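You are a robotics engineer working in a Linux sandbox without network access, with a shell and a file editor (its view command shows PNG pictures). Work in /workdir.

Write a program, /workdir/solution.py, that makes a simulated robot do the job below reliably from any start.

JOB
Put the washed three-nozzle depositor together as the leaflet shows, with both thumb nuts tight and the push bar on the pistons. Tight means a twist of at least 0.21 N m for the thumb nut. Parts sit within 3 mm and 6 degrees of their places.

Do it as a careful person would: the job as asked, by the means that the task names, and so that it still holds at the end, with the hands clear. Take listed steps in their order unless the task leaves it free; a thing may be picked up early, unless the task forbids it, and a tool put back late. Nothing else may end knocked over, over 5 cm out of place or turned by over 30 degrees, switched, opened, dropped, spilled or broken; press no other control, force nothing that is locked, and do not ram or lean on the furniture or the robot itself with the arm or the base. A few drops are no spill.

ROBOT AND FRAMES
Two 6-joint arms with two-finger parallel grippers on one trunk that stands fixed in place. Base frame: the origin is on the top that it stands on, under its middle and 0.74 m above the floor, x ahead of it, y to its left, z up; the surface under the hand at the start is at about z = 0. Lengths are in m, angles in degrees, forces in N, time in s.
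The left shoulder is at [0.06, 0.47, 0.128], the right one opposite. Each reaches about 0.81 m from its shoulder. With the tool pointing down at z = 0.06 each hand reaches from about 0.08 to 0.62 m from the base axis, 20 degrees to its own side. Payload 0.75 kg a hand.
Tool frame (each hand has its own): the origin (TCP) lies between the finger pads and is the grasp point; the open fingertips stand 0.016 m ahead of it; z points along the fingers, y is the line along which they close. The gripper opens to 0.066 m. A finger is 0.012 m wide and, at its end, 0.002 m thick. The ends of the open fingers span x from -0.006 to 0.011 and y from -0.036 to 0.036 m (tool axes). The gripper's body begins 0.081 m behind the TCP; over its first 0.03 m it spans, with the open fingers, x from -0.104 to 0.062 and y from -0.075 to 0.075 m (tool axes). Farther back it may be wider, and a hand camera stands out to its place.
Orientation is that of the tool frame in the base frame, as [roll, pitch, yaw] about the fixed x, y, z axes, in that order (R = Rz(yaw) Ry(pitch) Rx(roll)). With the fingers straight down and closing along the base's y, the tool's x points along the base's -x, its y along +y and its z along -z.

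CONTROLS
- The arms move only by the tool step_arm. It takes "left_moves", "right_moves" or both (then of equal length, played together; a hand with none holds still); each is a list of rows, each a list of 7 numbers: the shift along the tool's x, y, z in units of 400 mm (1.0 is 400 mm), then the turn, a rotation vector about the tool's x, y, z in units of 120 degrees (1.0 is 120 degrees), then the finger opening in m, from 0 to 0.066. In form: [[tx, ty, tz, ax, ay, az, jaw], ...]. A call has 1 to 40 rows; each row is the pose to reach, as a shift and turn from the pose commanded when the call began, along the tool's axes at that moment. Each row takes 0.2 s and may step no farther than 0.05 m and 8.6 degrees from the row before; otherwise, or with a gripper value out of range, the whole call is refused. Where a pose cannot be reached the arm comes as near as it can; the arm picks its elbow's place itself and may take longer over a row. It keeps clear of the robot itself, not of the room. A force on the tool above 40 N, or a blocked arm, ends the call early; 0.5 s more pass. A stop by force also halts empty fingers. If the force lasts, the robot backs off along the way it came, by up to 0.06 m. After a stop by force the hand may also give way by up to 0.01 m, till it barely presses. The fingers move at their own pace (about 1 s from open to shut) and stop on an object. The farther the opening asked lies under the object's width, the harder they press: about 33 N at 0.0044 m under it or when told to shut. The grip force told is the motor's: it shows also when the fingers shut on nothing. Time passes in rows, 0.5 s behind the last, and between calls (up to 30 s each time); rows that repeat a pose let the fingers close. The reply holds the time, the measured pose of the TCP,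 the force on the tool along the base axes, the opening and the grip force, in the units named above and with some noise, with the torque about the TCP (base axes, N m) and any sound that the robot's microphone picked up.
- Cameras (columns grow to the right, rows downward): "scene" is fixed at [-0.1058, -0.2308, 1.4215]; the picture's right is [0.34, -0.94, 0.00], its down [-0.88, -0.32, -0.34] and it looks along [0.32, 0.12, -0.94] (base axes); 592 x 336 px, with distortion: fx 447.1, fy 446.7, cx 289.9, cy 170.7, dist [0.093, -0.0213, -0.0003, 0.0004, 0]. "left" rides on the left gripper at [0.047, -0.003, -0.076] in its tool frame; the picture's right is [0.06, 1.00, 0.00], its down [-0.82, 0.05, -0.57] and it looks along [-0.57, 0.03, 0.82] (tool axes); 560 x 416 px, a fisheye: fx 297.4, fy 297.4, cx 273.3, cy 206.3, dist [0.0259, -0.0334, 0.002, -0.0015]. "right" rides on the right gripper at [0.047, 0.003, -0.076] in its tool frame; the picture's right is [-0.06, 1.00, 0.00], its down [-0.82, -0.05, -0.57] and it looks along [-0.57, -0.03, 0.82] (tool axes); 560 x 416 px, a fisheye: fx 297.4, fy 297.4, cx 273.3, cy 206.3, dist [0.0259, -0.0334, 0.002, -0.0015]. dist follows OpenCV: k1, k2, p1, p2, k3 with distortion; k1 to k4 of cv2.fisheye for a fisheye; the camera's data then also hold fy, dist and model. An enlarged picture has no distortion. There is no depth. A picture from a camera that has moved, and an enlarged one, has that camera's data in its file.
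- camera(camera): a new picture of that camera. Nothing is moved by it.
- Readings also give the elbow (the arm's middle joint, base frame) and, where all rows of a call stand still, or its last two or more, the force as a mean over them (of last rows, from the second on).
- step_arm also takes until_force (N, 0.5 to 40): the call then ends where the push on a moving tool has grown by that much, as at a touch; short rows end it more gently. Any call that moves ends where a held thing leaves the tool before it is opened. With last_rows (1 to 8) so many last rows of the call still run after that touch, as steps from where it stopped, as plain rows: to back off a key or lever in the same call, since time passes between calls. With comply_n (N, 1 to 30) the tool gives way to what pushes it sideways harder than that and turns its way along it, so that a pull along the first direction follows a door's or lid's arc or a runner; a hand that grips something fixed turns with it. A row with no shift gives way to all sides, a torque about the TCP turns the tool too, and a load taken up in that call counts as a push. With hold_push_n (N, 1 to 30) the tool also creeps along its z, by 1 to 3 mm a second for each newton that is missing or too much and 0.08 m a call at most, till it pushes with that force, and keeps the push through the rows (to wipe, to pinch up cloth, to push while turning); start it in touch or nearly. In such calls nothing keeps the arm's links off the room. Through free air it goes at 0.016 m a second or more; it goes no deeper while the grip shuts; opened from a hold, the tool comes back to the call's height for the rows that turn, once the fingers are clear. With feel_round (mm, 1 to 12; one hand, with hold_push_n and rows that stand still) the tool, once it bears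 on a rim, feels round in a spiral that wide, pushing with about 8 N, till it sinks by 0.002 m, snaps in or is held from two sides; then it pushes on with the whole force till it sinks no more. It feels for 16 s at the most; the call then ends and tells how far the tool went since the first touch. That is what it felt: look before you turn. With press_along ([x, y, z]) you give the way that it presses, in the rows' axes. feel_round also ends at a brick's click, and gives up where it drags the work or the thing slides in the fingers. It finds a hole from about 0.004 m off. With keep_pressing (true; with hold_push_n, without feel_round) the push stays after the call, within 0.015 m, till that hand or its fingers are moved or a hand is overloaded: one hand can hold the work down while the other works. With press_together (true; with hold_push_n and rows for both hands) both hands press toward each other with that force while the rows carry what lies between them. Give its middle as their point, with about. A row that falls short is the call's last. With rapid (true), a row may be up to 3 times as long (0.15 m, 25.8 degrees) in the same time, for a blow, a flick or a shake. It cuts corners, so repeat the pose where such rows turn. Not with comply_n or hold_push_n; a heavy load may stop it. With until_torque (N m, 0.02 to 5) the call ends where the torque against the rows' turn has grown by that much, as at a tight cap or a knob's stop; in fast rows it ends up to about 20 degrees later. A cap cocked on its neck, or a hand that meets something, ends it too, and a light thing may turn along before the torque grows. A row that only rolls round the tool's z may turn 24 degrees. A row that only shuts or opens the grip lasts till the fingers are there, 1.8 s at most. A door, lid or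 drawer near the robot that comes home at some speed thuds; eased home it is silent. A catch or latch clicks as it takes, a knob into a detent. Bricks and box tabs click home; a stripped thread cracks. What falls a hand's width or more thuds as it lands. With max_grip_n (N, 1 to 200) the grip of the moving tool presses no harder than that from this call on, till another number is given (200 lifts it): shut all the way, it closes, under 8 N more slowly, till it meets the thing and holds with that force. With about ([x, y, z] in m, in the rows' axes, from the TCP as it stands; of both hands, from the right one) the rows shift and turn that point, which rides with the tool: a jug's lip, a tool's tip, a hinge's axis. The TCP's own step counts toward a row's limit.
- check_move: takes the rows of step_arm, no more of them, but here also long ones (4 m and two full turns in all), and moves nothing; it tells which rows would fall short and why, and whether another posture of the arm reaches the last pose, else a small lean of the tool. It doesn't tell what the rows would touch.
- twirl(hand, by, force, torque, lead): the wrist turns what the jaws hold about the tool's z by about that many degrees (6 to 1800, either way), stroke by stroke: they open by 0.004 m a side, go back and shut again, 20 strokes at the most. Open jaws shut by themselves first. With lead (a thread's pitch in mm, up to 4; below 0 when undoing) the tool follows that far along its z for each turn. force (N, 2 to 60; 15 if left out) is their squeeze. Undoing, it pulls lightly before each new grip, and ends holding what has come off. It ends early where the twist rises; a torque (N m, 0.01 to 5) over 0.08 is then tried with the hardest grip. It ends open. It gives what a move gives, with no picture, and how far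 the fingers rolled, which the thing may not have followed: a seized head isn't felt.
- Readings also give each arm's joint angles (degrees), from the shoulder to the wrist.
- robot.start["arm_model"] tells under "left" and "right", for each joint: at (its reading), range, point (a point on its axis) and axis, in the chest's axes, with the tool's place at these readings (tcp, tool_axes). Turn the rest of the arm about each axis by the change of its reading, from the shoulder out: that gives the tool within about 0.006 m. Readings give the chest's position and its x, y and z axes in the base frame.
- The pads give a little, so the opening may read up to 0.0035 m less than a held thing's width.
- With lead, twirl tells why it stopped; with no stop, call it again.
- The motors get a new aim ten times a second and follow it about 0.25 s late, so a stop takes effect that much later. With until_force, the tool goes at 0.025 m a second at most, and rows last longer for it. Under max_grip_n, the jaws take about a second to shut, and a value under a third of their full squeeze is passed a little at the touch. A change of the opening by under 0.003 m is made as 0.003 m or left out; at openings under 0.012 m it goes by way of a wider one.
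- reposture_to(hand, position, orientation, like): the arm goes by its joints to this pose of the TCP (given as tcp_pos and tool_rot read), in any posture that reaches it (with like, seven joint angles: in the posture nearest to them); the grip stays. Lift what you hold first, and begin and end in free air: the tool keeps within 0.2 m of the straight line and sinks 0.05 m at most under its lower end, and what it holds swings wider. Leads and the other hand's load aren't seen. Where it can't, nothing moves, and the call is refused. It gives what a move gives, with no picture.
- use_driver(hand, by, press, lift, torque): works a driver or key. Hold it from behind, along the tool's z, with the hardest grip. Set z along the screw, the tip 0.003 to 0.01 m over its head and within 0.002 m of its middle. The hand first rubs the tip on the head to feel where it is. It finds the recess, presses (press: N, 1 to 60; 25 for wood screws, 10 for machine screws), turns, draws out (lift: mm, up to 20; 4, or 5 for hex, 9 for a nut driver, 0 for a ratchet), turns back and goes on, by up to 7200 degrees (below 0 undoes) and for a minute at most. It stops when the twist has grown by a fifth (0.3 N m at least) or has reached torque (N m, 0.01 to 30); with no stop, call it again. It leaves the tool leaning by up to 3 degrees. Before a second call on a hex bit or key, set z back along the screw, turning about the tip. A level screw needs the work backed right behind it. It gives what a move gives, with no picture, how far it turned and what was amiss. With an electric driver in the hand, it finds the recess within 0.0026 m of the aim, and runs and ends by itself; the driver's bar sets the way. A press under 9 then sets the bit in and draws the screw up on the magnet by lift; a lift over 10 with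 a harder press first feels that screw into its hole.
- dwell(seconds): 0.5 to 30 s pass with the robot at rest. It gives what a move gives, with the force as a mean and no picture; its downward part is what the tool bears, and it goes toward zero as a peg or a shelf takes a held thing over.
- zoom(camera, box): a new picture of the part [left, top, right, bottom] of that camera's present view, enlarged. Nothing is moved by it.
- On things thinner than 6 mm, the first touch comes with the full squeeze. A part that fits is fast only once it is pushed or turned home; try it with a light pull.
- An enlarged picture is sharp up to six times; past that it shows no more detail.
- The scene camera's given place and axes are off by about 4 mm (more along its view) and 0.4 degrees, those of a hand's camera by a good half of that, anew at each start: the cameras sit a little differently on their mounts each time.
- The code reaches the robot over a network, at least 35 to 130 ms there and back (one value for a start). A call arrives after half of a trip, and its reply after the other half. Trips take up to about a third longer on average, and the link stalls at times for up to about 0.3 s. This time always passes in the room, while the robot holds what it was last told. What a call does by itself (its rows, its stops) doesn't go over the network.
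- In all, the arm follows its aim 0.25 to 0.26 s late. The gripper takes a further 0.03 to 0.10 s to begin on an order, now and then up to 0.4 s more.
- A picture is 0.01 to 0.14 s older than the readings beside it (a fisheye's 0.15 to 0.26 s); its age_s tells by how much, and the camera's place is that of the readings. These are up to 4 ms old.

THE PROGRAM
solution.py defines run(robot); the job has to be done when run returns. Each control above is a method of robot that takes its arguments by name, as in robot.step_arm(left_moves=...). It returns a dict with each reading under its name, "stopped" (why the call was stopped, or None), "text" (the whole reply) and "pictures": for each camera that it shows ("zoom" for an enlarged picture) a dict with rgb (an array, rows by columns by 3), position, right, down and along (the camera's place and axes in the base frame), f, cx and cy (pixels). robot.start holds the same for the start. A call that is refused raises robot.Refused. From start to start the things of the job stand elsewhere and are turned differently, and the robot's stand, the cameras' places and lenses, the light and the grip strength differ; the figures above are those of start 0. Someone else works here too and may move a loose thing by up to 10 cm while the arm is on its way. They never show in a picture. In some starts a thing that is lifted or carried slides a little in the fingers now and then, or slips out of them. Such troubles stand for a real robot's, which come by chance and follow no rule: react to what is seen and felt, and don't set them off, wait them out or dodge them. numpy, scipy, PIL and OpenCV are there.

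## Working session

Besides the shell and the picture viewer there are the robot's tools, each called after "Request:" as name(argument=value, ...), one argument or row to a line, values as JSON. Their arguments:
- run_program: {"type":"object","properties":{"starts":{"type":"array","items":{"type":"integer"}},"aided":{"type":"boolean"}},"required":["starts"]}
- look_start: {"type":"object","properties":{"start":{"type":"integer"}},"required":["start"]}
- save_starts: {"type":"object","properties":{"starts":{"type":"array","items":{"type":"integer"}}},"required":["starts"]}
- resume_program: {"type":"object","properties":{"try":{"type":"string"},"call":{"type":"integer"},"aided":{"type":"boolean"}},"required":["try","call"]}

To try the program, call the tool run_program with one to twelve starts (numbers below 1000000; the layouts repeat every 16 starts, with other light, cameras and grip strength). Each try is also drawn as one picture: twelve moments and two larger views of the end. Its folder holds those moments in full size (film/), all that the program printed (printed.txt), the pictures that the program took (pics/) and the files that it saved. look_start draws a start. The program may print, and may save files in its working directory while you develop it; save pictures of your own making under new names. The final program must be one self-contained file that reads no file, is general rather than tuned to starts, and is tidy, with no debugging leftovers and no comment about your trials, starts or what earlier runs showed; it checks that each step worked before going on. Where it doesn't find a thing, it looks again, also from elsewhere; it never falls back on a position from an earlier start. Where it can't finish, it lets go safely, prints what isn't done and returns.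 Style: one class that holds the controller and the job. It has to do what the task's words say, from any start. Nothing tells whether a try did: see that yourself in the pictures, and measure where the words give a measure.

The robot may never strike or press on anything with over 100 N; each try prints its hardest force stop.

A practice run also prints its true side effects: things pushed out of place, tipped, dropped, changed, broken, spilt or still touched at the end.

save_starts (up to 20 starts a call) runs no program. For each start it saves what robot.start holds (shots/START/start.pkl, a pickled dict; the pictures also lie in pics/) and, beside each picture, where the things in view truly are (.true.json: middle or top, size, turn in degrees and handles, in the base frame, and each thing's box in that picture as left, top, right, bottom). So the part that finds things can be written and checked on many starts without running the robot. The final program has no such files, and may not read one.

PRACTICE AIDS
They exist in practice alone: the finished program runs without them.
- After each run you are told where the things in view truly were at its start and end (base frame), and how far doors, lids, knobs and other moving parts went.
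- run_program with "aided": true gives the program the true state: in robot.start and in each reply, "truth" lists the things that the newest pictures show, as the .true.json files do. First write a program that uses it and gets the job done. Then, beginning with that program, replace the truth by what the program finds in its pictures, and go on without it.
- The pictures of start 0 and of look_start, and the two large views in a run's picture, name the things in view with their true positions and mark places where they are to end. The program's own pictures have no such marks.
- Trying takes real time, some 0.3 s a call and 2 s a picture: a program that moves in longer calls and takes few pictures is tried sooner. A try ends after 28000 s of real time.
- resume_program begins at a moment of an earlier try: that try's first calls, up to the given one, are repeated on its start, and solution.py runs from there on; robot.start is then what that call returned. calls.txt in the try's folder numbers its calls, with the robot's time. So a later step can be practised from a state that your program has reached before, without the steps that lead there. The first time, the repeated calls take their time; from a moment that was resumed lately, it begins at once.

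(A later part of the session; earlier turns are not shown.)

View /workdir/pics/scenes0.png

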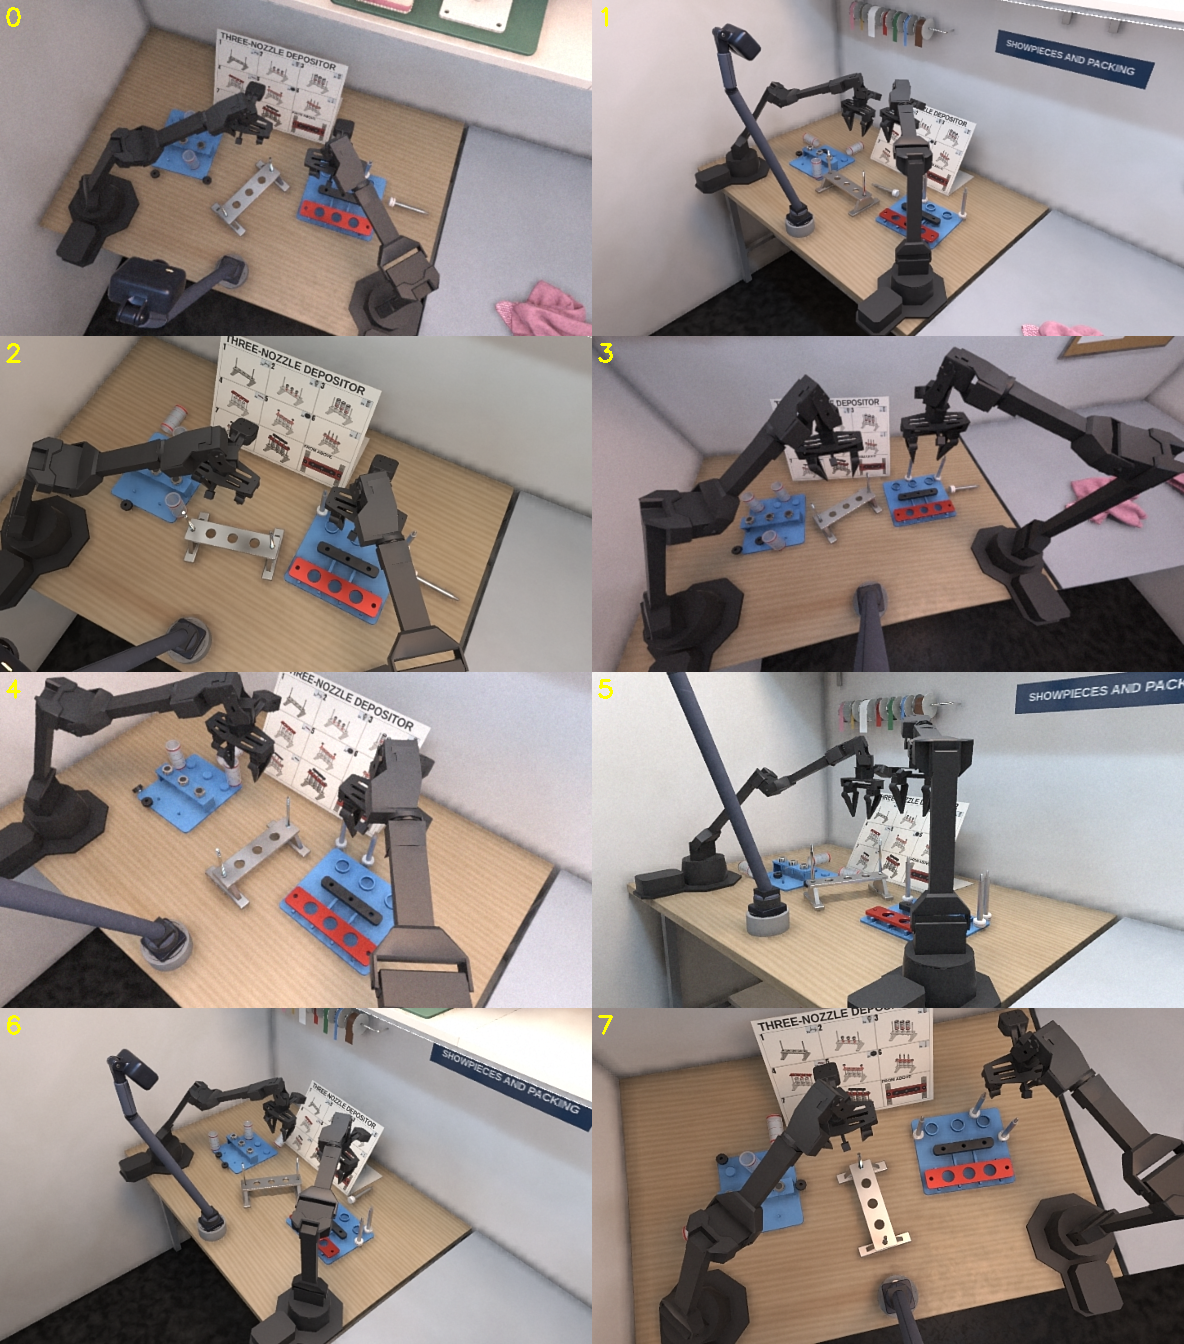

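View /workdir/pics/scenes1.png

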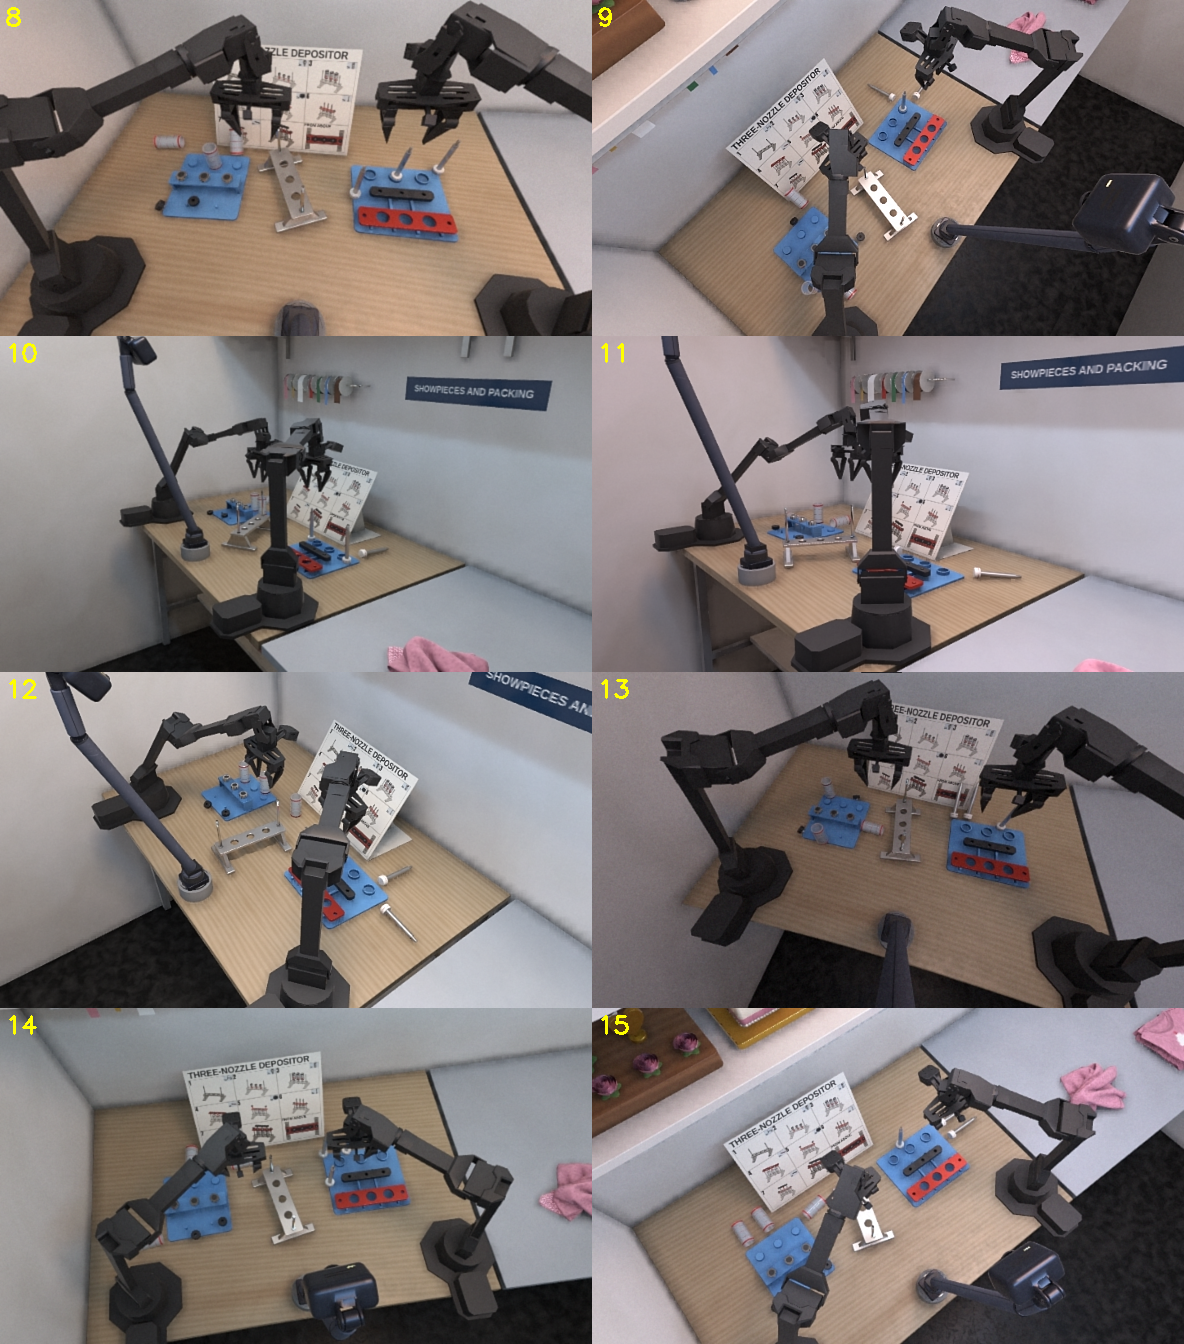

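```bash
cd /workdir; cat > tab.py <<'E'
import json,pickle,sys
for s in range(16):
    th={}
    for c in ['scene','left','right']:
        for t in json.load(open(f'shots/{s}/pics/000_{c}.true.json'))['things']:
            th[(t['name'],tuple(t['centre']))]=t
    d=pickle.load(open(f'shots/{s}/start.pkl','rb'))
    print('---',s,d['left_tcp_pos'],d['right_tcp_pos'],'chest',d['chest position'],d['chest axes'][0], 'cam',d['pictures']['scene']['position'], d['arm_model']['left']['point'][1], d['arm_model']['right']['point'][1], d['pictures']['left']['rgb'].shape, d['pictures']['left']['f'], d['pictures']['scene']['rgb'].shape)
    for k in sorted(th):
        t=th[k]
        print('  ',t['name'],t['centre'],t['size'],t['yaw'],t['tilt'],t['foot_top_z'], {a:b for a,b in t.items() if a not in('name','centre','size','yaw','tilt','foot_top_z','box')} or '')
E
python3 tab.py
```

```text
--- 0 [0.3482, 0.0675, 0.2421] [0.2922, -0.2012, 0.3007] chest [-0.0, 0.0001, 0.1281] [1.0, 0.0004, 0.0] cam [-0.1058 -0.2308  1.4215] [0.06, 0.47, 0.0] [0.06, -0.47, 0.0] (416, 560, 3) 297.4 (336, 592, 3)
   clamp plate [0.267, -0.25, 0.024] [0.232, 0.052, 0.008] -88.0 0 [0.02, 0.028] 
   depositor barrel [0.285, 0.257, 0.048] [0.04, 0.04, 0.08] 100.0 0 [0.008, 0.088] 
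   depositor barrel [0.418, 0.311, 0.048] [0.04, 0.04, 0.08] -87.0 0 [0.008, 0.088] 
   depositor barrel [0.422, 0.244, 0.048] [0.04, 0.04, 0.08] -87.0 0 [0.008, 0.088] 
   depositor frame [0.243, 0.035, 0.086] [0.232, 0.14, 0.171] 156.0 0 [0.0, 0.171] 
   depositor leaflet [0.597, 0.069, 0.133] [0.42, 0.193, 0.265] -89.0 0 [0.0, 0.265] 
   depositor nozzle [0.334, 0.368, 0.04] [0.03, 0.03, 0.044] -86.0 0 [0.018, 0.062] 
   depositor nozzle [0.338, 0.306, 0.04] [0.03, 0.03, 0.044] -86.0 0 [0.018, 0.062] 
   depositor nozzle [0.342, 0.245, 0.04] [0.03, 0.03, 0.044] -86.0 0 [0.018, 0.062] 
   depositor piston [0.382, -0.46, 0.011] [0.03, 0.03, 0.132] 5.0 95 [-0.015, 0.037] 
   depositor piston [0.441, -0.294, 0.074] [0.03, 0.03, 0.132] 95.0 0 [0.008, 0.14] 
   depositor piston [0.525, -0.153, 0.011] [0.03, 0.03, 0.132] 86.0 95 [-0.015, 0.037] 
   piston drainer [0.339, -0.248, 0.01] [0.25, 0.22, 0.02] -88.0 0 [0.0, 0.02] 
   push bar [0.343, -0.248, 0.027] [0.164, 0.028, 0.014] -88.0 0 [0.02, 0.034] 
   thumb nut [0.21, 0.362, 0.009] [0.03, 0.03, 0.017] -14.0 0 [0.0, 0.017] 
   thumb nut [0.247, 0.193, 0.012] [0.03, 0.03, 0.017] -28.0 43 [-0.007, 0.031] 
--- 1 [0.3483, 0.0688, 0.2411] [0.3153, -0.1622, 0.2936] chest [-0.0, 0.0, 0.1278] [1.0, 0.0, 0.0] cam [-0.6801 -1.0677  1.0473] [0.06, 0.47, 0.0] [0.06, -0.47, 0.0] (416, 560, 3) 297.4 (336, 592, 3)
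   clamp plate [0.264, -0.276, 0.024] [0.232, 0.052, 0.008] -84.0 0 [0.02, 0.028] 
   depositor barrel [0.245, 0.212, 0.048] [0.04, 0.04, 0.08] 126.0 0 [0.008, 0.088] 
   depositor barrel [0.409, 0.463, 0.019] [0.04, 0.04, 0.08] 1.0 90 [-0.009, 0.048] 
   depositor barrel [0.502, 0.258, 0.019] [0.04, 0.04, 0.08] -89.0 90 [-0.005, 0.044] 
   depositor frame [0.242, 0.025, 0.086] [0.232, 0.14, 0.171] -92.0 0 [0.0, 0.171] 
   depositor leaflet [0.611, -0.04, 0.133] [0.42, 0.193, 0.265] -88.0 0 [0.0, 0.265] 
   depositor nozzle [0.322, 0.354, 0.04] [0.03, 0.03, 0.044] -87.0 0 [0.018, 0.062] 
   depositor nozzle [0.325, 0.292, 0.04] [0.03, 0.03, 0.044] -87.0 0 [0.018, 0.062] 
   depositor nozzle [0.329, 0.231, 0.04] [0.03, 0.03, 0.044] -87.0 0 [0.018, 0.062] 
   depositor piston [0.375, -0.05, 0.011] [0.03, 0.03, 0.132] 179.0 95 [-0.015, 0.037] 
   depositor piston [0.423, -0.216, 0.074] [0.03, 0.03, 0.132] 93.0 0 [0.008, 0.14] 
   depositor piston [0.451, -0.375, 0.074] [0.03, 0.03, 0.132] 35.0 0 [0.008, 0.14] 
   piston drainer [0.336, -0.268, 0.01] [0.25, 0.22, 0.02] -84.0 0 [0.0, 0.02] 
   push bar [0.34, -0.268, 0.027] [0.164, 0.028, 0.014] -84.0 0 [0.02, 0.034] 
   thumb nut [0.302, 0.413, 0.009] [0.03, 0.03, 0.017] -69.0 0 [0.0, 0.017] 
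   thumb nut [0.385, 0.34, 0.017] [0.03, 0.03, 0.017] 89.0 0 [0.008, 0.025] 
--- 2 [0.288, 0.0353, 0.2426] [0.3381, -0.2463, 0.2433] chest [0.0, 0.0001, 0.128] [1.0, 0.0, 0.0] cam [-0.0113 -0.27    1.1069] [0.06, 0.47, 0.0] [0.06, -0.47, 0.0] (416, 560, 3) 297.4 (336, 592, 3)
   clamp plate [0.268, -0.25, 0.024] [0.232, 0.052, 0.008] -90.0 0 [0.02, 0.028] 
   depositor barrel [0.268, 0.202, 0.048] [0.04, 0.04, 0.08] 59.0 0 [0.008, 0.088] 
   depositor barrel [0.442, 0.292, 0.048] [0.04, 0.04, 0.08] 24.0 0 [0.008, 0.088] 
   depositor barrel [0.502, 0.367, 0.019] [0.04, 0.04, 0.08] -91.0 90 [-0.005, 0.044] 
   depositor frame [0.253, 0.025, 0.086] [0.232, 0.14, 0.171] -76.0 0 [0.0, 0.171] 
   depositor leaflet [0.611, 0.051, 0.133] [0.42, 0.193, 0.265] -89.0 0 [0.0, 0.265] 
   depositor nozzle [0.328, 0.238, 0.04] [0.03, 0.03, 0.044] -90.0 0 [0.018, 0.062] 
   depositor nozzle [0.328, 0.3, 0.04] [0.03, 0.03, 0.044] -90.0 0 [0.018, 0.062] 
   depositor nozzle [0.328, 0.362, 0.04] [0.03, 0.03, 0.044] -90.0 0 [0.018, 0.062] 
   depositor piston [0.383, -0.466, 0.011] [0.03, 0.03, 0.132] -8.0 95 [-0.015, 0.037] 
   depositor piston [0.439, -0.363, 0.074] [0.03, 0.03, 0.132] -164.0 0 [0.008, 0.14] 
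   depositor piston [0.439, -0.135, 0.074] [0.03, 0.03, 0.132] -77.0 0 [0.008, 0.14] 
   piston drainer [0.34, -0.25, 0.01] [0.25, 0.22, 0.02] -90.0 0 [0.0, 0.02] 
   push bar [0.344, -0.25, 0.027] [0.164, 0.028, 0.014] -90.0 0 [0.02, 0.034] 
   thumb nut [0.219, 0.334, 0.01] [0.03, 0.03, 0.017] 109.0 10 [-0.002, 0.021] 
   thumb nut [0.449, 0.217, 0.017] [0.03, 0.03, 0.017] -92.0 0 [0.008, 0.025] 
--- 3 [0.2895, 0.0272, 0.267] [0.2858, -0.2097, 0.2944] chest [0.0002, 0.0, 0.1279] [1.0, 0.0, 0.0] cam [-0.0911 -0.0139  0.6538] [0.06, 0.47, 0.0] [0.06, -0.47, 0.0] (416, 560, 3) 297.4 (336, 592, 3)
   clamp plate [0.268, -0.25, 0.024] [0.232, 0.052, 0.008] -89.0 0 [0.02, 0.028] 
   depositor barrel [0.236, 0.279, 0.048] [0.04, 0.04, 0.08] 15.0 0 [0.008, 0.088] 
   depositor barrel [0.408, 0.367, 0.048] [0.04, 0.04, 0.08] -90.0 0 [0.008, 0.088] 
   depositor barrel [0.439, 0.274, 0.048] [0.04, 0.04, 0.08] -61.0 0 [0.008, 0.088] 
   depositor frame [0.319, 0.038, 0.086] [0.232, 0.14, 0.171] -64.0 0 [0.0, 0.171] 
   depositor leaflet [0.602, 0.032, 0.133] [0.42, 0.193, 0.265] -97.0 0 [0.0, 0.265] 
   depositor nozzle [0.328, 0.238, 0.04] [0.03, 0.03, 0.044] -90.0 0 [0.018, 0.062] 
   depositor nozzle [0.328, 0.3, 0.04] [0.03, 0.03, 0.044] -90.0 0 [0.018, 0.062] 
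   depositor nozzle [0.328, 0.362, 0.04] [0.03, 0.03, 0.044] -90.0 0 [0.018, 0.062] 
   depositor piston [0.351, -0.455, 0.011] [0.03, 0.03, 0.132] 179.0 95 [-0.012, 0.033] 
   depositor piston [0.421, -0.36, 0.074] [0.03, 0.03, 0.132] 165.0 0 [0.008, 0.14] 
   depositor piston [0.443, -0.236, 0.074] [0.03, 0.03, 0.132] 156.0 0 [0.008, 0.14] 
   piston drainer [0.34, -0.249, 0.01] [0.25, 0.22, 0.02] -89.0 0 [0.0, 0.02] 
   push bar [0.344, -0.249, 0.027] [0.164, 0.028, 0.014] -89.0 0 [0.02, 0.034] 
   thumb nut [0.246, 0.41, 0.01] [0.03, 0.03, 0.017] -30.0 11 [-0.002, 0.022] 
   thumb nut [0.262, 0.34, 0.017] [0.03, 0.03, 0.017] -90.0 0 [0.008, 0.025] 
--- 4 [0.3467, 0.0754, 0.2415] [0.3311, -0.2558, 0.2876] chest [-0.0, -0.0, 0.128] [1.0, 0.0, 0.0] cam [-0.0836 -0.4066  0.8913] [0.06, 0.47, 0.0] [0.06, -0.47, 0.0] (416, 560, 3) 297.4 (336, 592, 3)
   clamp plate [0.259, -0.243, 0.024] [0.232, 0.052, 0.008] -92.0 0 [0.02, 0.028] 
   depositor barrel [0.385, 0.395, 0.048] [0.04, 0.04, 0.08] -107.0 0 [0.008, 0.088] 
   depositor barrel [0.441, 0.227, 0.048] [0.04, 0.04, 0.08] -62.0 0 [0.008, 0.088] 
   depositor barrel [0.508, 0.304, 0.019] [0.04, 0.04, 0.08] -93.0 90 [-0.009, 0.048] 
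   depositor frame [0.287, -0.005, 0.086] [0.232, 0.14, 0.171] 174.0 0 [0.0, 0.171] 
   depositor leaflet [0.624, 0.025, 0.133] [0.42, 0.193, 0.265] -89.0 0 [0.0, 0.265] 
   depositor nozzle [0.328, 0.238, 0.04] [0.03, 0.03, 0.044] -90.0 0 [0.018, 0.062] 
   depositor nozzle [0.328, 0.3, 0.04] [0.03, 0.03, 0.044] -90.0 0 [0.018, 0.062] 
   depositor nozzle [0.328, 0.362, 0.04] [0.03, 0.03, 0.044] -90.0 0 [0.018, 0.062] 
   depositor piston [0.373, -0.369, 0.074] [0.03, 0.03, 0.132] -64.0 0 [0.008, 0.14] 
   depositor piston [0.462, -0.213, 0.066] [0.03, 0.03, 0.132] 44.0 0 [0.0, 0.132] 
   depositor piston [0.462, -0.131, 0.066] [0.03, 0.03, 0.132] 41.0 0 [0.0, 0.132] 
   piston drainer [0.331, -0.245, 0.01] [0.25, 0.22, 0.02] -92.0 0 [0.0, 0.02] 
   push bar [0.335, -0.246, 0.027] [0.164, 0.028, 0.014] -92.0 0 [0.02, 0.034] 
   thumb nut [0.232, 0.348, 0.017] [0.03, 0.03, 0.017] -33.0 0 [0.008, 0.025] 
   thumb nut [0.249, 0.408, 0.012] [0.03, 0.03, 0.017] 165.0 46 [-0.008, 0.032] 
--- 5 [0.3519, 0.0472, 0.2417] [0.2868, -0.2079, 0.2882] chest [0.0002, -0.0002, 0.1279] [1.0, 0.0004, 0.0] cam [-0.5343 -0.9116  0.4446] [0.06, 0.47, 0.0] [0.06, -0.47, 0.0] (416, 560, 3) 297.4 (336, 592, 3)
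   clamp plate [0.218, -0.25, 0.024] [0.232, 0.052, 0.008] -90.0 0 [0.02, 0.028] 
   depositor barrel [0.2, 0.451, 0.02] [0.04, 0.04, 0.08] 176.0 90 [-0.008, 0.048] 
   depositor barrel [0.395, 0.144, 0.02] [0.04, 0.04, 0.08] 10.0 90 [-0.008, 0.048] 
   depositor barrel [0.448, 0.384, 0.019] [0.04, 0.04, 0.08] -89.0 90 [-0.005, 0.044] 
   depositor frame [0.277, 0.025, 0.086] [0.232, 0.14, 0.171] 157.0 0 [0.0, 0.171] 
   depositor leaflet [0.564, 0.053, 0.133] [0.42, 0.193, 0.265] -93.0 0 [0.0, 0.265] 
   depositor nozzle [0.278, 0.239, 0.04] [0.03, 0.03, 0.044] -90.0 0 [0.018, 0.062] 
   depositor nozzle [0.278, 0.3, 0.04] [0.03, 0.03, 0.044] -90.0 0 [0.018, 0.062] 
   depositor nozzle [0.278, 0.362, 0.04] [0.03, 0.03, 0.044] -90.0 0 [0.018, 0.062] 
   depositor piston [0.357, -0.367, 0.074] [0.03, 0.03, 0.132] 156.0 0 [0.008, 0.14] 
   depositor piston [0.358, -0.135, 0.074] [0.03, 0.03, 0.132] 170.0 0 [0.008, 0.14] 
   depositor piston [0.418, -0.346, 0.066] [0.03, 0.03, 0.132] -32.0 0 [0.0, 0.132] 
   piston drainer [0.29, -0.25, 0.01] [0.25, 0.22, 0.02] -90.0 0 [0.0, 0.02] 
   push bar [0.294, -0.25, 0.027] [0.164, 0.028, 0.014] -90.0 0 [0.02, 0.034] 
   thumb nut [0.23, 0.318, 0.017] [0.03, 0.03, 0.017] 88.0 0 [0.008, 0.025] 
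   thumb nut [0.256, 0.19, 0.01] [0.03, 0.03, 0.017] -56.0 10 [-0.002, 0.022] 
--- 6 [0.3505, 0.0562, 0.2421] [0.3105, -0.2816, 0.3068] chest [0.0, 0.0001, 0.1281] [1.0, 0.0004, 0.0] cam [-0.4238 -1.0111  1.2336] [0.06, 0.47, 0.0] [0.06, -0.47, 0.0] (416, 560, 3) 297.4 (336, 592, 3)
   clamp plate [0.265, -0.25, 0.024] [0.232, 0.052, 0.008] -92.0 0 [0.02, 0.028] 
   depositor barrel [0.249, 0.395, 0.048] [0.04, 0.04, 0.08] -99.0 0 [0.008, 0.088] 
   depositor barrel [0.408, 0.367, 0.048] [0.04, 0.04, 0.08] -90.0 0 [0.008, 0.088] 
   depositor barrel [0.496, 0.236, 0.04] [0.04, 0.04, 0.08] 20.0 52 [-0.004, 0.084] 
   depositor frame [0.282, 0.024, 0.086] [0.232, 0.14, 0.171] -29.0 0 [0.0, 0.171] 
   depositor leaflet [0.604, 0.032, 0.133] [0.42, 0.193, 0.265] -92.0 0 [0.0, 0.265] 
   depositor nozzle [0.328, 0.239, 0.04] [0.03, 0.03, 0.044] -90.0 0 [0.018, 0.062] 
   depositor nozzle [0.328, 0.3, 0.04] [0.03, 0.03, 0.044] -90.0 0 [0.018, 0.062] 
   depositor nozzle [0.328, 0.362, 0.04] [0.03, 0.03, 0.044] -90.0 0 [0.018, 0.062] 
   depositor piston [0.368, -0.371, 0.074] [0.03, 0.03, 0.132] 92.0 0 [0.008, 0.14] 
   depositor piston [0.431, -0.353, 0.074] [0.03, 0.03, 0.132] -178.0 0 [0.008, 0.14] 
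   depositor piston [0.548, -0.205, 0.011] [0.03, 0.03, 0.132] -84.0 95 [-0.015, 0.037] 
   piston drainer [0.336, -0.253, 0.01] [0.25, 0.22, 0.02] -92.0 0 [0.0, 0.02] 
   push bar [0.34, -0.253, 0.027] [0.164, 0.028, 0.014] -92.0 0 [0.02, 0.034] 
   thumb nut [0.221, 0.269, 0.01] [0.03, 0.03, 0.017] 32.0 11 [-0.002, 0.022] 
   thumb nut [0.232, 0.337, 0.017] [0.03, 0.03, 0.017] 93.0 0 [0.008, 0.025] 
--- 7 [0.3518, 0.0476, 0.2455] [0.3893, -0.3312, 0.2436] chest [-0.0002, 0.0, 0.1279] [1.0, 0.0, 0.0] cam [0.0282 0.0373 1.0879] [0.06, 0.47, 0.0] [0.06, -0.47, 0.0] (416, 560, 3) 297.4 (336, 592, 3)
   clamp plate [0.267, -0.255, 0.024] [0.232, 0.052, 0.008] -93.0 0 [0.02, 0.028] 
   depositor barrel [0.265, 0.452, 0.019] [0.04, 0.04, 0.08] 1.0 90 [-0.005, 0.044] 
   depositor barrel [0.408, 0.3, 0.048] [0.04, 0.04, 0.08] -90.0 0 [0.008, 0.088] 
   depositor barrel [0.497, 0.23, 0.02] [0.04, 0.04, 0.08] 90.0 90 [-0.006, 0.046] 
   depositor frame [0.233, 0.014, 0.086] [0.232, 0.14, 0.171] 6.0 0 [0.0, 0.171] 
   depositor leaflet [0.602, -0.009, 0.133] [0.42, 0.193, 0.265] -90.0 0 [0.0, 0.265] 
   depositor nozzle [0.328, 0.238, 0.04] [0.03, 0.03, 0.044] -90.0 0 [0.018, 0.062] 
   depositor nozzle [0.328, 0.3, 0.04] [0.03, 0.03, 0.044] -90.0 0 [0.018, 0.062] 
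   depositor nozzle [0.328, 0.362, 0.04] [0.03, 0.03, 0.044] -90.0 0 [0.018, 0.062] 
   depositor piston [0.352, -0.375, 0.074] [0.03, 0.03, 0.132] -16.0 0 [0.008, 0.14] 
   depositor piston [0.406, -0.15, 0.074] [0.03, 0.03, 0.132] -91.0 0 [0.008, 0.14] 
   depositor piston [0.434, -0.316, 0.074] [0.03, 0.03, 0.132] 178.0 0 [0.008, 0.14] 
   piston drainer [0.339, -0.259, 0.01] [0.25, 0.22, 0.02] -93.0 0 [0.0, 0.02] 
   push bar [0.343, -0.259, 0.027] [0.164, 0.028, 0.014] -93.0 0 [0.02, 0.034] 
   thumb nut [0.333, 0.191, 0.01] [0.03, 0.03, 0.017] -42.0 10 [-0.002, 0.022] 
   thumb nut [0.445, 0.382, 0.017] [0.03, 0.03, 0.017] -60.0 0 [0.008, 0.025] 
--- 8 [0.3318, 0.1236, 0.2428] [0.3078, -0.176, 0.2783] chest [0.0003, 0.0, 0.1278] [1.0, 0.0004, 0.0] cam [-0.085   0.0071  0.6598] [0.06, 0.47, 0.0] [0.06, -0.47, 0.0] (416, 560, 3) 297.4 (336, 592, 3)
   barrel drainer [0.34, 0.286, 0.024] [0.2, 0.22, 0.048] -89.0 0 [0.0, 0.048] 
   clamp plate [0.268, -0.25, 0.024] [0.232, 0.052, 0.008] -90.0 0 [0.02, 0.028] 
   depositor barrel [0.408, 0.287, 0.048] [0.04, 0.04, 0.08] -89.0 0 [0.008, 0.088] 
   depositor barrel [0.478, 0.451, 0.02] [0.04, 0.04, 0.08] -173.0 90 [-0.001, 0.041] 
   depositor barrel [0.482, 0.234, 0.043] [0.04, 0.04, 0.08] -96.0 42 [-0.004, 0.089] 
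   depositor frame [0.339, 0.053, 0.086] [0.232, 0.14, 0.171] -158.0 0 [0.0, 0.171] 
   depositor nozzle [0.327, 0.347, 0.04] [0.03, 0.03, 0.044] -89.0 0 [0.018, 0.062] 
   depositor nozzle [0.328, 0.285, 0.04] [0.03, 0.03, 0.044] -89.0 0 [0.018, 0.062] 
   depositor nozzle [0.33, 0.224, 0.04] [0.03, 0.03, 0.044] -89.0 0 [0.018, 0.062] 
   depositor piston [0.34, -0.13, 0.074] [0.03, 0.03, 0.132] -131.0 0 [0.008, 0.14] 
   depositor piston [0.412, -0.25, 0.074] [0.03, 0.03, 0.132] -90.0 0 [0.008, 0.14] 
   depositor piston [0.446, -0.371, 0.074] [0.03, 0.03, 0.132] -72.0 0 [0.008, 0.14] 
   piston drainer [0.34, -0.25, 0.01] [0.25, 0.22, 0.02] -90.0 0 [0.0, 0.02] 
   push bar [0.344, -0.25, 0.027] [0.164, 0.028, 0.014] -90.0 0 [0.02, 0.034] 
   thumb nut [0.255, 0.393, 0.012] [0.03, 0.03, 0.017] -161.0 41 [-0.007, 0.031] 
   thumb nut [0.272, 0.307, 0.017] [0.03, 0.03, 0.017] -175.0 0 [0.008, 0.025] 
--- 9 [0.348, 0.0678, 0.2418] [0.3097, -0.2827, 0.3354] chest [-0.0, -0.0, 0.1281] [1.0, 0.0004, 0.0] cam [0.0717 0.2619 1.0938] [0.06, 0.47, 0.0] [0.06, -0.47, 0.0] (416, 560, 3) 297.4 (336, 592, 3)
   barrel drainer [0.329, 0.311, 0.024] [0.2, 0.22, 0.048] -92.0 0 [0.0, 0.048] 
   clamp plate [0.263, -0.248, 0.024] [0.232, 0.052, 0.008] -87.0 0 [0.02, 0.028] 
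   depositor barrel [0.168, 0.346, 0.02] [0.04, 0.04, 0.08] -95.0 90 [-0.002, 0.042] 
   depositor barrel [0.249, 0.41, 0.048] [0.04, 0.04, 0.08] 100.0 0 [0.008, 0.088] 
   depositor barrel [0.489, 0.223, 0.037] [0.04, 0.04, 0.08] -153.0 60 [-0.004, 0.078] 
   depositor frame [0.235, 0.048, 0.086] [0.232, 0.14, 0.171] 164.0 0 [0.0, 0.171] 
   depositor leaflet [0.604, 0.036, 0.133] [0.42, 0.193, 0.265] -92.0 0 [0.0, 0.265] 
   depositor nozzle [0.315, 0.25, 0.04] [0.03, 0.03, 0.044] -92.0 0 [0.018, 0.062] 
   depositor nozzle [0.317, 0.311, 0.04] [0.03, 0.03, 0.044] -92.0 0 [0.018, 0.062] 
   depositor nozzle [0.319, 0.373, 0.04] [0.03, 0.03, 0.044] -92.0 0 [0.018, 0.062] 
   depositor piston [0.408, -0.452, 0.011] [0.03, 0.03, 0.132] -16.0 95 [-0.012, 0.033] 
   depositor piston [0.411, -0.312, 0.074] [0.03, 0.03, 0.132] -87.0 0 [0.008, 0.14] 
   depositor piston [0.536, -0.326, 0.011] [0.03, 0.03, 0.132] 92.0 95 [-0.012, 0.033] 
   push bar [0.339, -0.243, 0.027] [0.164, 0.028, 0.014] -87.0 0 [0.02, 0.034] 
   thumb nut [0.227, 0.19, 0.009] [0.03, 0.03, 0.017] 24.0 0 [0.0, 0.017] 
   thumb nut [0.447, 0.29, 0.012] [0.03, 0.03, 0.017] 105.0 44 [-0.007, 0.031] 
--- 10 [0.2882, 0.0368, 0.2415] [0.3262, -0.2616, 0.2713] chest [0.0001, -0.0001, 0.1279] [1.0, 0.0004, 0.0] cam [-0.5213 -1.4104  0.6744] [0.06, 0.47, 0.0] [0.06, -0.47, 0.0] (416, 560, 3) 297.4 (336, 592, 3)
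   clamp plate [0.265, -0.25, 0.024] [0.232, 0.052, 0.008] -89.0 0 [0.02, 0.028] 
   depositor barrel [0.408, 0.233, 0.048] [0.04, 0.04, 0.08] -90.0 0 [0.008, 0.088] 
   depositor barrel [0.408, 0.3, 0.048] [0.04, 0.04, 0.08] -90.0 0 [0.008, 0.088] 
   depositor barrel [0.513, 0.376, 0.019] [0.04, 0.04, 0.08] -93.0 90 [-0.005, 0.044] 
   depositor frame [0.242, 0.029, 0.086] [0.232, 0.14, 0.171] 34.0 0 [0.0, 0.171] 
   depositor leaflet [0.583, -0.023, 0.133] [0.42, 0.193, 0.265] -89.0 0 [0.0, 0.265] 
   depositor nozzle [0.328, 0.239, 0.04] [0.03, 0.03, 0.044] -90.0 0 [0.018, 0.062] 
   depositor nozzle [0.328, 0.3, 0.04] [0.03, 0.03, 0.044] -90.0 0 [0.018, 0.062] 
   depositor nozzle [0.328, 0.362, 0.04] [0.03, 0.03, 0.044] -90.0 0 [0.018, 0.062] 
   depositor piston [0.4, -0.353, 0.074] [0.03, 0.03, 0.132] 84.0 0 [0.008, 0.14] 
   depositor piston [0.414, -0.13, 0.074] [0.03, 0.03, 0.132] 93.0 0 [0.008, 0.14] 
   depositor piston [0.54, -0.342, 0.011] [0.03, 0.03, 0.132] 90.0 95 [-0.012, 0.033] 
   piston drainer [0.337, -0.249, 0.01] [0.25, 0.22, 0.02] -89.0 0 [0.0, 0.02] 
   push bar [0.341, -0.249, 0.027] [0.164, 0.028, 0.014] -89.0 0 [0.02, 0.034] 
   thumb nut [0.22, 0.378, 0.01] [0.03, 0.03, 0.017] -128.0 11 [-0.002, 0.022] 
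   thumb nut [0.249, 0.287, 0.017] [0.03, 0.03, 0.017] -156.0 0 [0.008, 0.025] 
--- 11 [0.3519, 0.045, 0.2455] [0.298, -0.1916, 0.2729] chest [0.0, 0.0001, 0.128] [1.0, 0.0004, 0.0] cam [-0.4936 -1.1304  0.4816] [0.06, 0.47, 0.0] [0.06, -0.47, 0.0] (416, 560, 3) 297.4 (336, 592, 3)
   clamp plate [0.268, -0.25, 0.024] [0.232, 0.052, 0.008] -90.0 0 [0.02, 0.028] 
   depositor barrel [0.375, 0.461, 0.019] [0.04, 0.04, 0.08] -177.0 90 [-0.005, 0.044] 
   depositor barrel [0.438, 0.377, 0.048] [0.04, 0.04, 0.08] 30.0 0 [0.008, 0.088] 
   depositor barrel [0.492, 0.301, 0.019] [0.04, 0.04, 0.08] 94.0 90 [-0.005, 0.044] 
   depositor frame [0.227, 0.029, 0.086] [0.232, 0.14, 0.171] -27.0 0 [0.0, 0.171] 
   depositor leaflet [0.577, -0.017, 0.133] [0.42, 0.193, 0.265] -91.0 0 [0.0, 0.265] 
   depositor nozzle [0.322, 0.37, 0.04] [0.03, 0.03, 0.044] -86.0 0 [0.018, 0.062] 
   depositor nozzle [0.326, 0.309, 0.04] [0.03, 0.03, 0.044] -86.0 0 [0.018, 0.062] 
   depositor nozzle [0.33, 0.247, 0.04] [0.03, 0.03, 0.044] -86.0 0 [0.018, 0.062] 
   depositor piston [0.324, -0.136, 0.074] [0.03, 0.03, 0.132] -97.0 0 [0.008, 0.14] 
   depositor piston [0.434, -0.049, 0.011] [0.03, 0.03, 0.132] -6.0 95 [-0.015, 0.037] 
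   depositor piston [0.517, -0.432, 0.011] [0.03, 0.03, 0.132] -124.0 95 [-0.015, 0.037] 
   piston drainer [0.34, -0.25, 0.01] [0.25, 0.22, 0.02] -90.0 0 [0.0, 0.02] 
   push bar [0.344, -0.25, 0.027] [0.164, 0.028, 0.014] -90.0 0 [0.02, 0.034] 
   thumb nut [0.259, 0.218, 0.017] [0.03, 0.03, 0.017] 7.0 0 [0.008, 0.025] 
   thumb nut [0.26, 0.398, 0.017] [0.03, 0.03, 0.017] 140.0 0 [0.008, 0.025] 
--- 12 [0.2877, 0.0405, 0.2725] [0.3531, -0.2247, 0.2432] chest [0.0001, 0.0001, 0.1278] [1.0, 0.0, 0.0] cam [-0.2895 -0.8827  1.0355] [0.06, 0.47, 0.0] [0.06, -0.47, 0.0] (416, 560, 3) 297.4 (336, 592, 3)
   clamp plate [0.274, -0.231, 0.024] [0.232, 0.052, 0.008] -95.0 0 [0.02, 0.028] 
   depositor barrel [0.41, 0.38, 0.048] [0.04, 0.04, 0.08] -91.0 0 [0.008, 0.088] 
   depositor barrel [0.435, 0.277, 0.048] [0.04, 0.04, 0.08] 74.0 0 [0.008, 0.088] 
   depositor barrel [0.454, 0.107, 0.04] [0.04, 0.04, 0.08] 154.0 0 [0.0, 0.08] 
   depositor frame [0.226, 0.046, 0.086] [0.232, 0.14, 0.171] 173.0 0 [0.0, 0.171] 
   depositor leaflet [0.609, -0.017, 0.133] [0.42, 0.193, 0.265] -94.0 0 [0.0, 0.265] 
   depositor nozzle [0.327, 0.253, 0.04] [0.03, 0.03, 0.044] -91.0 0 [0.018, 0.062] 
   depositor nozzle [0.328, 0.315, 0.04] [0.03, 0.03, 0.044] -91.0 0 [0.018, 0.062] 
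   depositor nozzle [0.33, 0.376, 0.04] [0.03, 0.03, 0.044] -91.0 0 [0.018, 0.062] 
   depositor piston [0.395, -0.455, 0.011] [0.03, 0.03, 0.132] -9.0 95 [-0.015, 0.037] 
   depositor piston [0.432, -0.038, 0.011] [0.03, 0.03, 0.132] -176.0 95 [-0.015, 0.037] 
   depositor piston [0.527, -0.317, 0.011] [0.03, 0.03, 0.132] -100.0 95 [-0.015, 0.037] 
   piston drainer [0.346, -0.237, 0.01] [0.25, 0.22, 0.02] -95.0 0 [0.0, 0.02] 
   push bar [0.35, -0.237, 0.027] [0.164, 0.028, 0.014] -95.0 0 [0.02, 0.034] 
   thumb nut [0.219, 0.329, 0.011] [0.03, 0.03, 0.017] 161.0 38 [-0.007, 0.03] 
   thumb nut [0.243, 0.242, 0.017] [0.03, 0.03, 0.017] -3.0 0 [0.008, 0.025] 
--- 13 [0.3306, 0.1282, 0.2429] [0.3058, -0.1796, 0.2432] chest [0.0002, 0.0001, 0.1279] [1.0, 0.0004, 0.0] cam [-0.0942  0.0164  0.6511] [0.06, 0.47, 0.0] [0.06, -0.47, 0.0] (416, 560, 3) 297.4 (336, 592, 3)
   barrel drainer [0.34, 0.3, 0.024] [0.2, 0.22, 0.048] -90.0 0 [0.0, 0.048] 
   clamp plate [0.268, -0.25, 0.024] [0.232, 0.052, 0.008] -90.0 0 [0.02, 0.028] 
   depositor barrel [0.235, 0.318, 0.048] [0.04, 0.04, 0.08] 138.0 0 [0.008, 0.088] 
   depositor barrel [0.325, 0.156, 0.02] [0.04, 0.04, 0.08] -5.0 90 [-0.008, 0.048] 
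   depositor barrel [0.445, 0.369, 0.048] [0.04, 0.04, 0.08] -143.0 0 [0.008, 0.088] 
   depositor frame [0.339, 0.049, 0.086] [0.232, 0.14, 0.171] -172.0 0 [0.0, 0.171] 
   depositor nozzle [0.328, 0.239, 0.04] [0.03, 0.03, 0.044] -90.0 0 [0.018, 0.062] 
   depositor nozzle [0.328, 0.3, 0.04] [0.03, 0.03, 0.044] -90.0 0 [0.018, 0.062] 
   depositor nozzle [0.328, 0.362, 0.04] [0.03, 0.03, 0.044] -90.0 0 [0.018, 0.062] 
   depositor piston [0.444, -0.294, 0.074] [0.03, 0.03, 0.132] -172.0 0 [0.008, 0.14] 
   depositor piston [0.505, -0.128, 0.052] [0.03, 0.03, 0.132] 83.0 51 [-0.004, 0.107] 
   depositor piston [0.51, -0.181, 0.055] [0.03, 0.03, 0.132] 164.0 45 [-0.003, 0.114] 
   piston drainer [0.34, -0.25, 0.01] [0.25, 0.22, 0.02] -90.0 0 [0.0, 0.02] 
   push bar [0.344, -0.25, 0.027] [0.164, 0.028, 0.014] -90.0 0 [0.02, 0.034] 
   thumb nut [0.255, 0.408, 0.012] [0.03, 0.03, 0.017] 58.0 47 [-0.008, 0.032] 
   thumb nut [0.461, 0.263, 0.011] [0.03, 0.03, 0.017] 169.0 38 [-0.007, 0.03] 
--- 14 [0.3208, 0.151, 0.2428] [0.3137, -0.1649, 0.2432] chest [0.0001, 0.0001, 0.1278] [1.0, 0.0004, 0.0] cam [-0.223   0.0976  1.3637] [0.06, 0.47, 0.0] [0.06, -0.47, 0.0] (416, 560, 3) 297.4 (336, 592, 3)
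   barrel drainer [0.334, 0.306, 0.024] [0.2, 0.22, 0.048] -88.0 0 [0.0, 0.048] 
   clamp plate [0.268, -0.25, 0.024] [0.232, 0.052, 0.008] -90.0 0 [0.02, 0.028] 
   depositor barrel [0.226, 0.456, 0.019] [0.04, 0.04, 0.08] -171.0 90 [-0.005, 0.044] 
   depositor barrel [0.457, 0.145, 0.02] [0.04, 0.04, 0.08] -173.0 90 [-0.004, 0.045] 
   depositor barrel [0.494, 0.311, 0.02] [0.04, 0.04, 0.08] 87.0 90 [0.0, 0.04] 
   depositor frame [0.287, 0.036, 0.086] [0.232, 0.14, 0.171] -169.0 0 [0.0, 0.171] 
   depositor nozzle [0.32, 0.367, 0.04] [0.03, 0.03, 0.044] -88.0 0 [0.018, 0.062] 
   depositor nozzle [0.322, 0.306, 0.04] [0.03, 0.03, 0.044] -88.0 0 [0.018, 0.062] 
   depositor nozzle [0.324, 0.244, 0.04] [0.03, 0.03, 0.044] -88.0 0 [0.018, 0.062] 
   depositor piston [0.34, -0.129, 0.074] [0.03, 0.03, 0.132] -74.0 0 [0.008, 0.14] 
   depositor piston [0.447, -0.206, 0.074] [0.03, 0.03, 0.132] -33.0 0 [0.008, 0.14] 
   depositor piston [0.447, -0.127, 0.074] [0.03, 0.03, 0.132] -133.0 0 [0.008, 0.14] 
   piston drainer [0.34, -0.25, 0.01] [0.25, 0.22, 0.02] -90.0 0 [0.0, 0.02] 
   push bar [0.344, -0.25, 0.027] [0.164, 0.028, 0.014] -90.0 0 [0.02, 0.034] 
   thumb nut [0.226, 0.314, 0.017] [0.03, 0.03, 0.017] 160.0 0 [0.008, 0.025] 
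   thumb nut [0.257, 0.229, 0.017] [0.03, 0.03, 0.017] -114.0 0 [0.008, 0.025] 
--- 15 [0.2821, 0.0711, 0.2792] [0.3125, -0.2781, 0.3143] chest [-0.0001, -0.0001, 0.1281] [1.0, 0.0004, 0.0] cam [-0.0807  0.2714  1.4203] [0.06, 0.47, 0.0] [0.06, -0.47, 0.0] (416, 560, 3) 297.4 (336, 592, 3)
   barrel drainer [0.34, 0.3, 0.024] [0.2, 0.22, 0.048] -90.0 0 [0.0, 0.048] 
   clamp plate [0.268, -0.25, 0.024] [0.232, 0.052, 0.008] -90.0 0 [0.02, 0.028] 
   depositor barrel [0.437, 0.139, 0.019] [0.04, 0.04, 0.08] 11.0 90 [-0.009, 0.048] 
   depositor barrel [0.502, 0.369, 0.019] [0.04, 0.04, 0.08] 88.0 90 [-0.005, 0.044] 
   depositor barrel [0.504, 0.295, 0.019] [0.04, 0.04, 0.08] -88.0 90 [-0.005, 0.044] 
   depositor frame [0.325, 0.023, 0.086] [0.232, 0.14, 0.171] -18.0 0 [0.0, 0.171] 
   depositor nozzle [0.328, 0.239, 0.04] [0.03, 0.03, 0.044] -90.0 0 [0.018, 0.062] 
   depositor nozzle [0.328, 0.3, 0.04] [0.03, 0.03, 0.044] -90.0 0 [0.018, 0.062] 
   depositor nozzle [0.328, 0.362, 0.04] [0.03, 0.03, 0.044] -90.0 0 [0.018, 0.062] 
   depositor piston [0.364, -0.459, 0.011] [0.03, 0.03, 0.132] 23.0 95 [-0.012, 0.033] 
   depositor piston [0.421, -0.463, 0.011] [0.03, 0.03, 0.132] -2.0 95 [-0.012, 0.033] 
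   depositor piston [0.445, -0.23, 0.074] [0.03, 0.03, 0.132] -55.0 0 [0.008, 0.14] 
   piston drainer [0.34, -0.25, 0.01] [0.25, 0.22, 0.02] -90.0 0 [0.0, 0.02] 
   push bar [0.344, -0.25, 0.027] [0.164, 0.028, 0.014] -90.0 0 [0.02, 0.034] 
   thumb nut [0.246, 0.41, 0.01] [0.03, 0.03, 0.017] 80.0 11 [-0.002, 0.021] 
   thumb nut [0.253, 0.216, 0.017] [0.03, 0.03, 0.017] -37.0 0 [0.008, 0.025] 
```

```bash
cd /workdir; cat > solution.py <<'E'
import numpy as np
from PIL import Image
def run(robot):
    print([m for m in dir(robot) if not m.startswith('_')])
    r=robot.zoom(camera='scene', box=[205,0,395,160])
    print(r['text']); print({k:v for k,v in r['pictures']['zoom'].items() if k!='rgb'}, r['pictures']['zoom']['rgb'].shape)
    r=robot.zoom(camera='left', box=[80,170,480,416])
    print(r['text']); print({k:v for k,v in r['pictures']['zoom'].items() if k!='rgb'}, r['pictures']['zoom']['rgb'].shape)
    r=robot.step_arm(left_moves=[[0.1*i/3,0.25*i/3,0,0,0,0,0.066] for i in range(1,4)])
    print(r['text'], r.keys(), r['pictures'].keys())
    for b in ([215,0,300,70],[280,15,385,100],[210,50,300,130],[270,70,370,155],[210,25,280,85]):
        r=robot.zoom(camera='scene', box=b)
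        print(r['text']); print({k:v for k,v in r['pictures']['zoom'].items() if k!='rgb'}, r['pictures']['zoom']['rgb'].shape)
E
```

```text
(no output)
```

Request:
run_program(
  starts=[2],
  aided=true,
)

```text
start 2: the program ran to its end; ended at 2 s after 8 calls; force stops 0; side effects: none; picture: runs/002_start2/film.png
truly, at the start (base frame, m): depositor frame middle [0.253, 0.025, 0.086], turned -76.0 degrees; depositor nozzle middle [0.328, 0.362, 0.04], turned -90.0 degrees; depositor barrel middle [0.502, 0.367, 0.019], turned -91.0 degrees; depositor piston middle [0.439, -0.135, 0.074], turned -77.0 degrees; depositor nozzle middle [0.328, 0.3, 0.04], turned -90.0 degrees; depositor barrel middle [0.442, 0.292, 0.048], turned 24.0 degrees; depositor piston middle [0.383, -0.466, 0.011], turned -8.0 degrees; depositor nozzle middle [0.328, 0.238, 0.04], turned -90.0 degrees; depositor barrel middle [0.268, 0.202, 0.048], turned 59.0 degrees; depositor piston middle [0.439, -0.363, 0.074], turned -164.0 degrees; clamp plate middle [0.268, -0.25, 0.024], turned -90.0 degrees; push bar middle [0.344, -0.25, 0.027], turned -90.0 degrees; thumb nut middle [0.219, 0.334, 0.01], turned 109.0 degrees; thumb nut middle [0.449, 0.217, 0.017], turned -92.0 degrees; piston drainer middle [0.34, -0.25, 0.01], turned -90.0 degrees; depositor leaflet middle [0.611, 0.051, 0.133], turned -89.0 degrees
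truly, at the end (base frame, m): depositor frame middle [0.253, 0.025, 0.086], turned -76.0 degrees; depositor nozzle middle [0.328, 0.362, 0.04], turned -90.0 degrees; depositor barrel middle [0.502, 0.367, 0.019], turned -91.0 degrees; depositor piston middle [0.439, -0.135, 0.074], turned -77.0 degrees; depositor nozzle middle [0.328, 0.3, 0.04], turned -90.0 degrees; depositor barrel middle [0.442, 0.292, 0.048], turned 24.0 degrees; depositor piston middle [0.383, -0.466, 0.011], turned -8.0 degrees; depositor nozzle middle [0.328, 0.238, 0.04], turned -90.0 degrees; depositor barrel middle [0.268, 0.202, 0.048], turned 59.0 degrees; depositor piston middle [0.439, -0.363, 0.074], turned -164.0 degrees; clamp plate middle [0.268, -0.25, 0.024], turned -90.0 degrees; push bar middle [0.344, -0.25, 0.027], turned -90.0 degrees; thumb nut middle [0.219, 0.334, 0.01], turned 109.0 degrees; thumb nut middle [0.449, 0.217, 0.017], turned -92.0 degrees; piston drainer middle [0.34, -0.25, 0.01], turned -90.0 degrees; barrel drainer middle [0.34, 0.3, 0.024], turned -90.0 degrees
idth: 0.066
left_grip_force: 0.0
left_joint angles: [60.8, 6.4, 0.0, 79.9, 0.1, 95.2, 60.6]
left_elbow: [0.105, 0.3891, 0.42]
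right_tcp_pos: [0.3381, -0.2464, 0.2433]
right_tool_rot: [-179.4, -0.6, 180.0]
right_force: [-1.2, -1.7, -1.1]
right_ft_torque: [0.14, -0.02, 0.05]
right_width: 0.066
right_grip_force: 0.1
right_joint angles: [38.8, 0.1, 0.0, 87.0, -0.1, 93.7, 38.7]
right_elbow: [0.1069, -0.432, 0.4281]
left joints allow a turn about the tool's z of: [230.0, -110.0]
chest position: [0.0, 0.0001, 0.128]
chest axes: [[1.0, 0.0, 0.0], [0.0, 1.0, 0.0], [0.0, 0.0, 1.0]] dict_keys(['stopped', 'text', 'clock', 'left_tcp_pos', 'left_tool_rot', 'left_force', 'left_ft_torque', 'left_width', 'left_grip_force', 'left_joint angles', 'left_elbow', 'right_tcp_pos', 'right_tool_rot', 'right_force', 'right_ft_torque', 'right_width', 'right_grip_force', 'right_joint angles', 'right_elbow', "left joints allow a turn about the tool's z of", 'chest position', 'chest axes', 'truth', 'pictures']) dict_keys([])
4.88 times; it has an f, cx and cy of its own
{'position': array([-0.0113, -0.27  ,  1.1069]), 'right': array([ 0.4511, -0.8925,  0.    ]), 'down': array([-0.8194, -0.4141, -0.3963]), 'along': array([ 0.3537,  0.1788, -0.9181]), 'f': 2183.6, 'cx': 453.1, 'cy': 823.3, 'age_s': 0.121} (335, 592, 3)
3.99 times; it has an f, cx and cy of its own
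{'position': array([-0.0113, -0.27  ,  1.1069]), 'right': array([ 0.4511, -0.8925,  0.    ]), 'down': array([-0.8194, -0.4141, -0.3963]), 'along': array([ 0.3537,  0.1788, -0.9181]), 'f': 1785.1, 'cx': 127.0, 'cy': 615.2, 'age_s': 0.124} (335, 592, 3)
4.21 times; it has an f, cx and cy of its own
{'position': array([-0.0113, -0.27  ,  1.1069]), 'right': array([ 0.4511, -0.8925,  0.    ]), 'down': array([-0.8194, -0.4141, -0.3963]), 'along': array([ 0.3537,  0.1788, -0.9181]), 'f': 1883.9, 'cx': 442.5, 'cy': 505.6, 'age_s': 0.137} (335, 592, 3)
3.95 times; it has an f, cx and cy of its own
{'position': array([-0.0113, -0.27  ,  1.1069]), 'right': array([ 0.4511, -0.8925,  0.    ]), 'down': array([-0.8194, -0.4141, -0.3963]), 'along': array([ 0.3537,  0.1788, -0.9181]), 'f': 1766.3, 'cx': 177.6, 'cy': 396.2, 'age_s': 0.107} (335, 592, 3)
5.66 times; it has an f, cx and cy of its own
{'position': array([-0.0113, -0.27  ,  1.1069]), 'right': array([ 0.4511, -0.8925,  0.    ]), 'down': array([-0.8194, -0.4141, -0.3963]), 'along': array([ 0.3537,  0.1788, -0.9181]), 'f': 2529.1, 'cx': 548.4, 'cy': 816.9, 'age_s': 0.111} (335, 592, 3)
```

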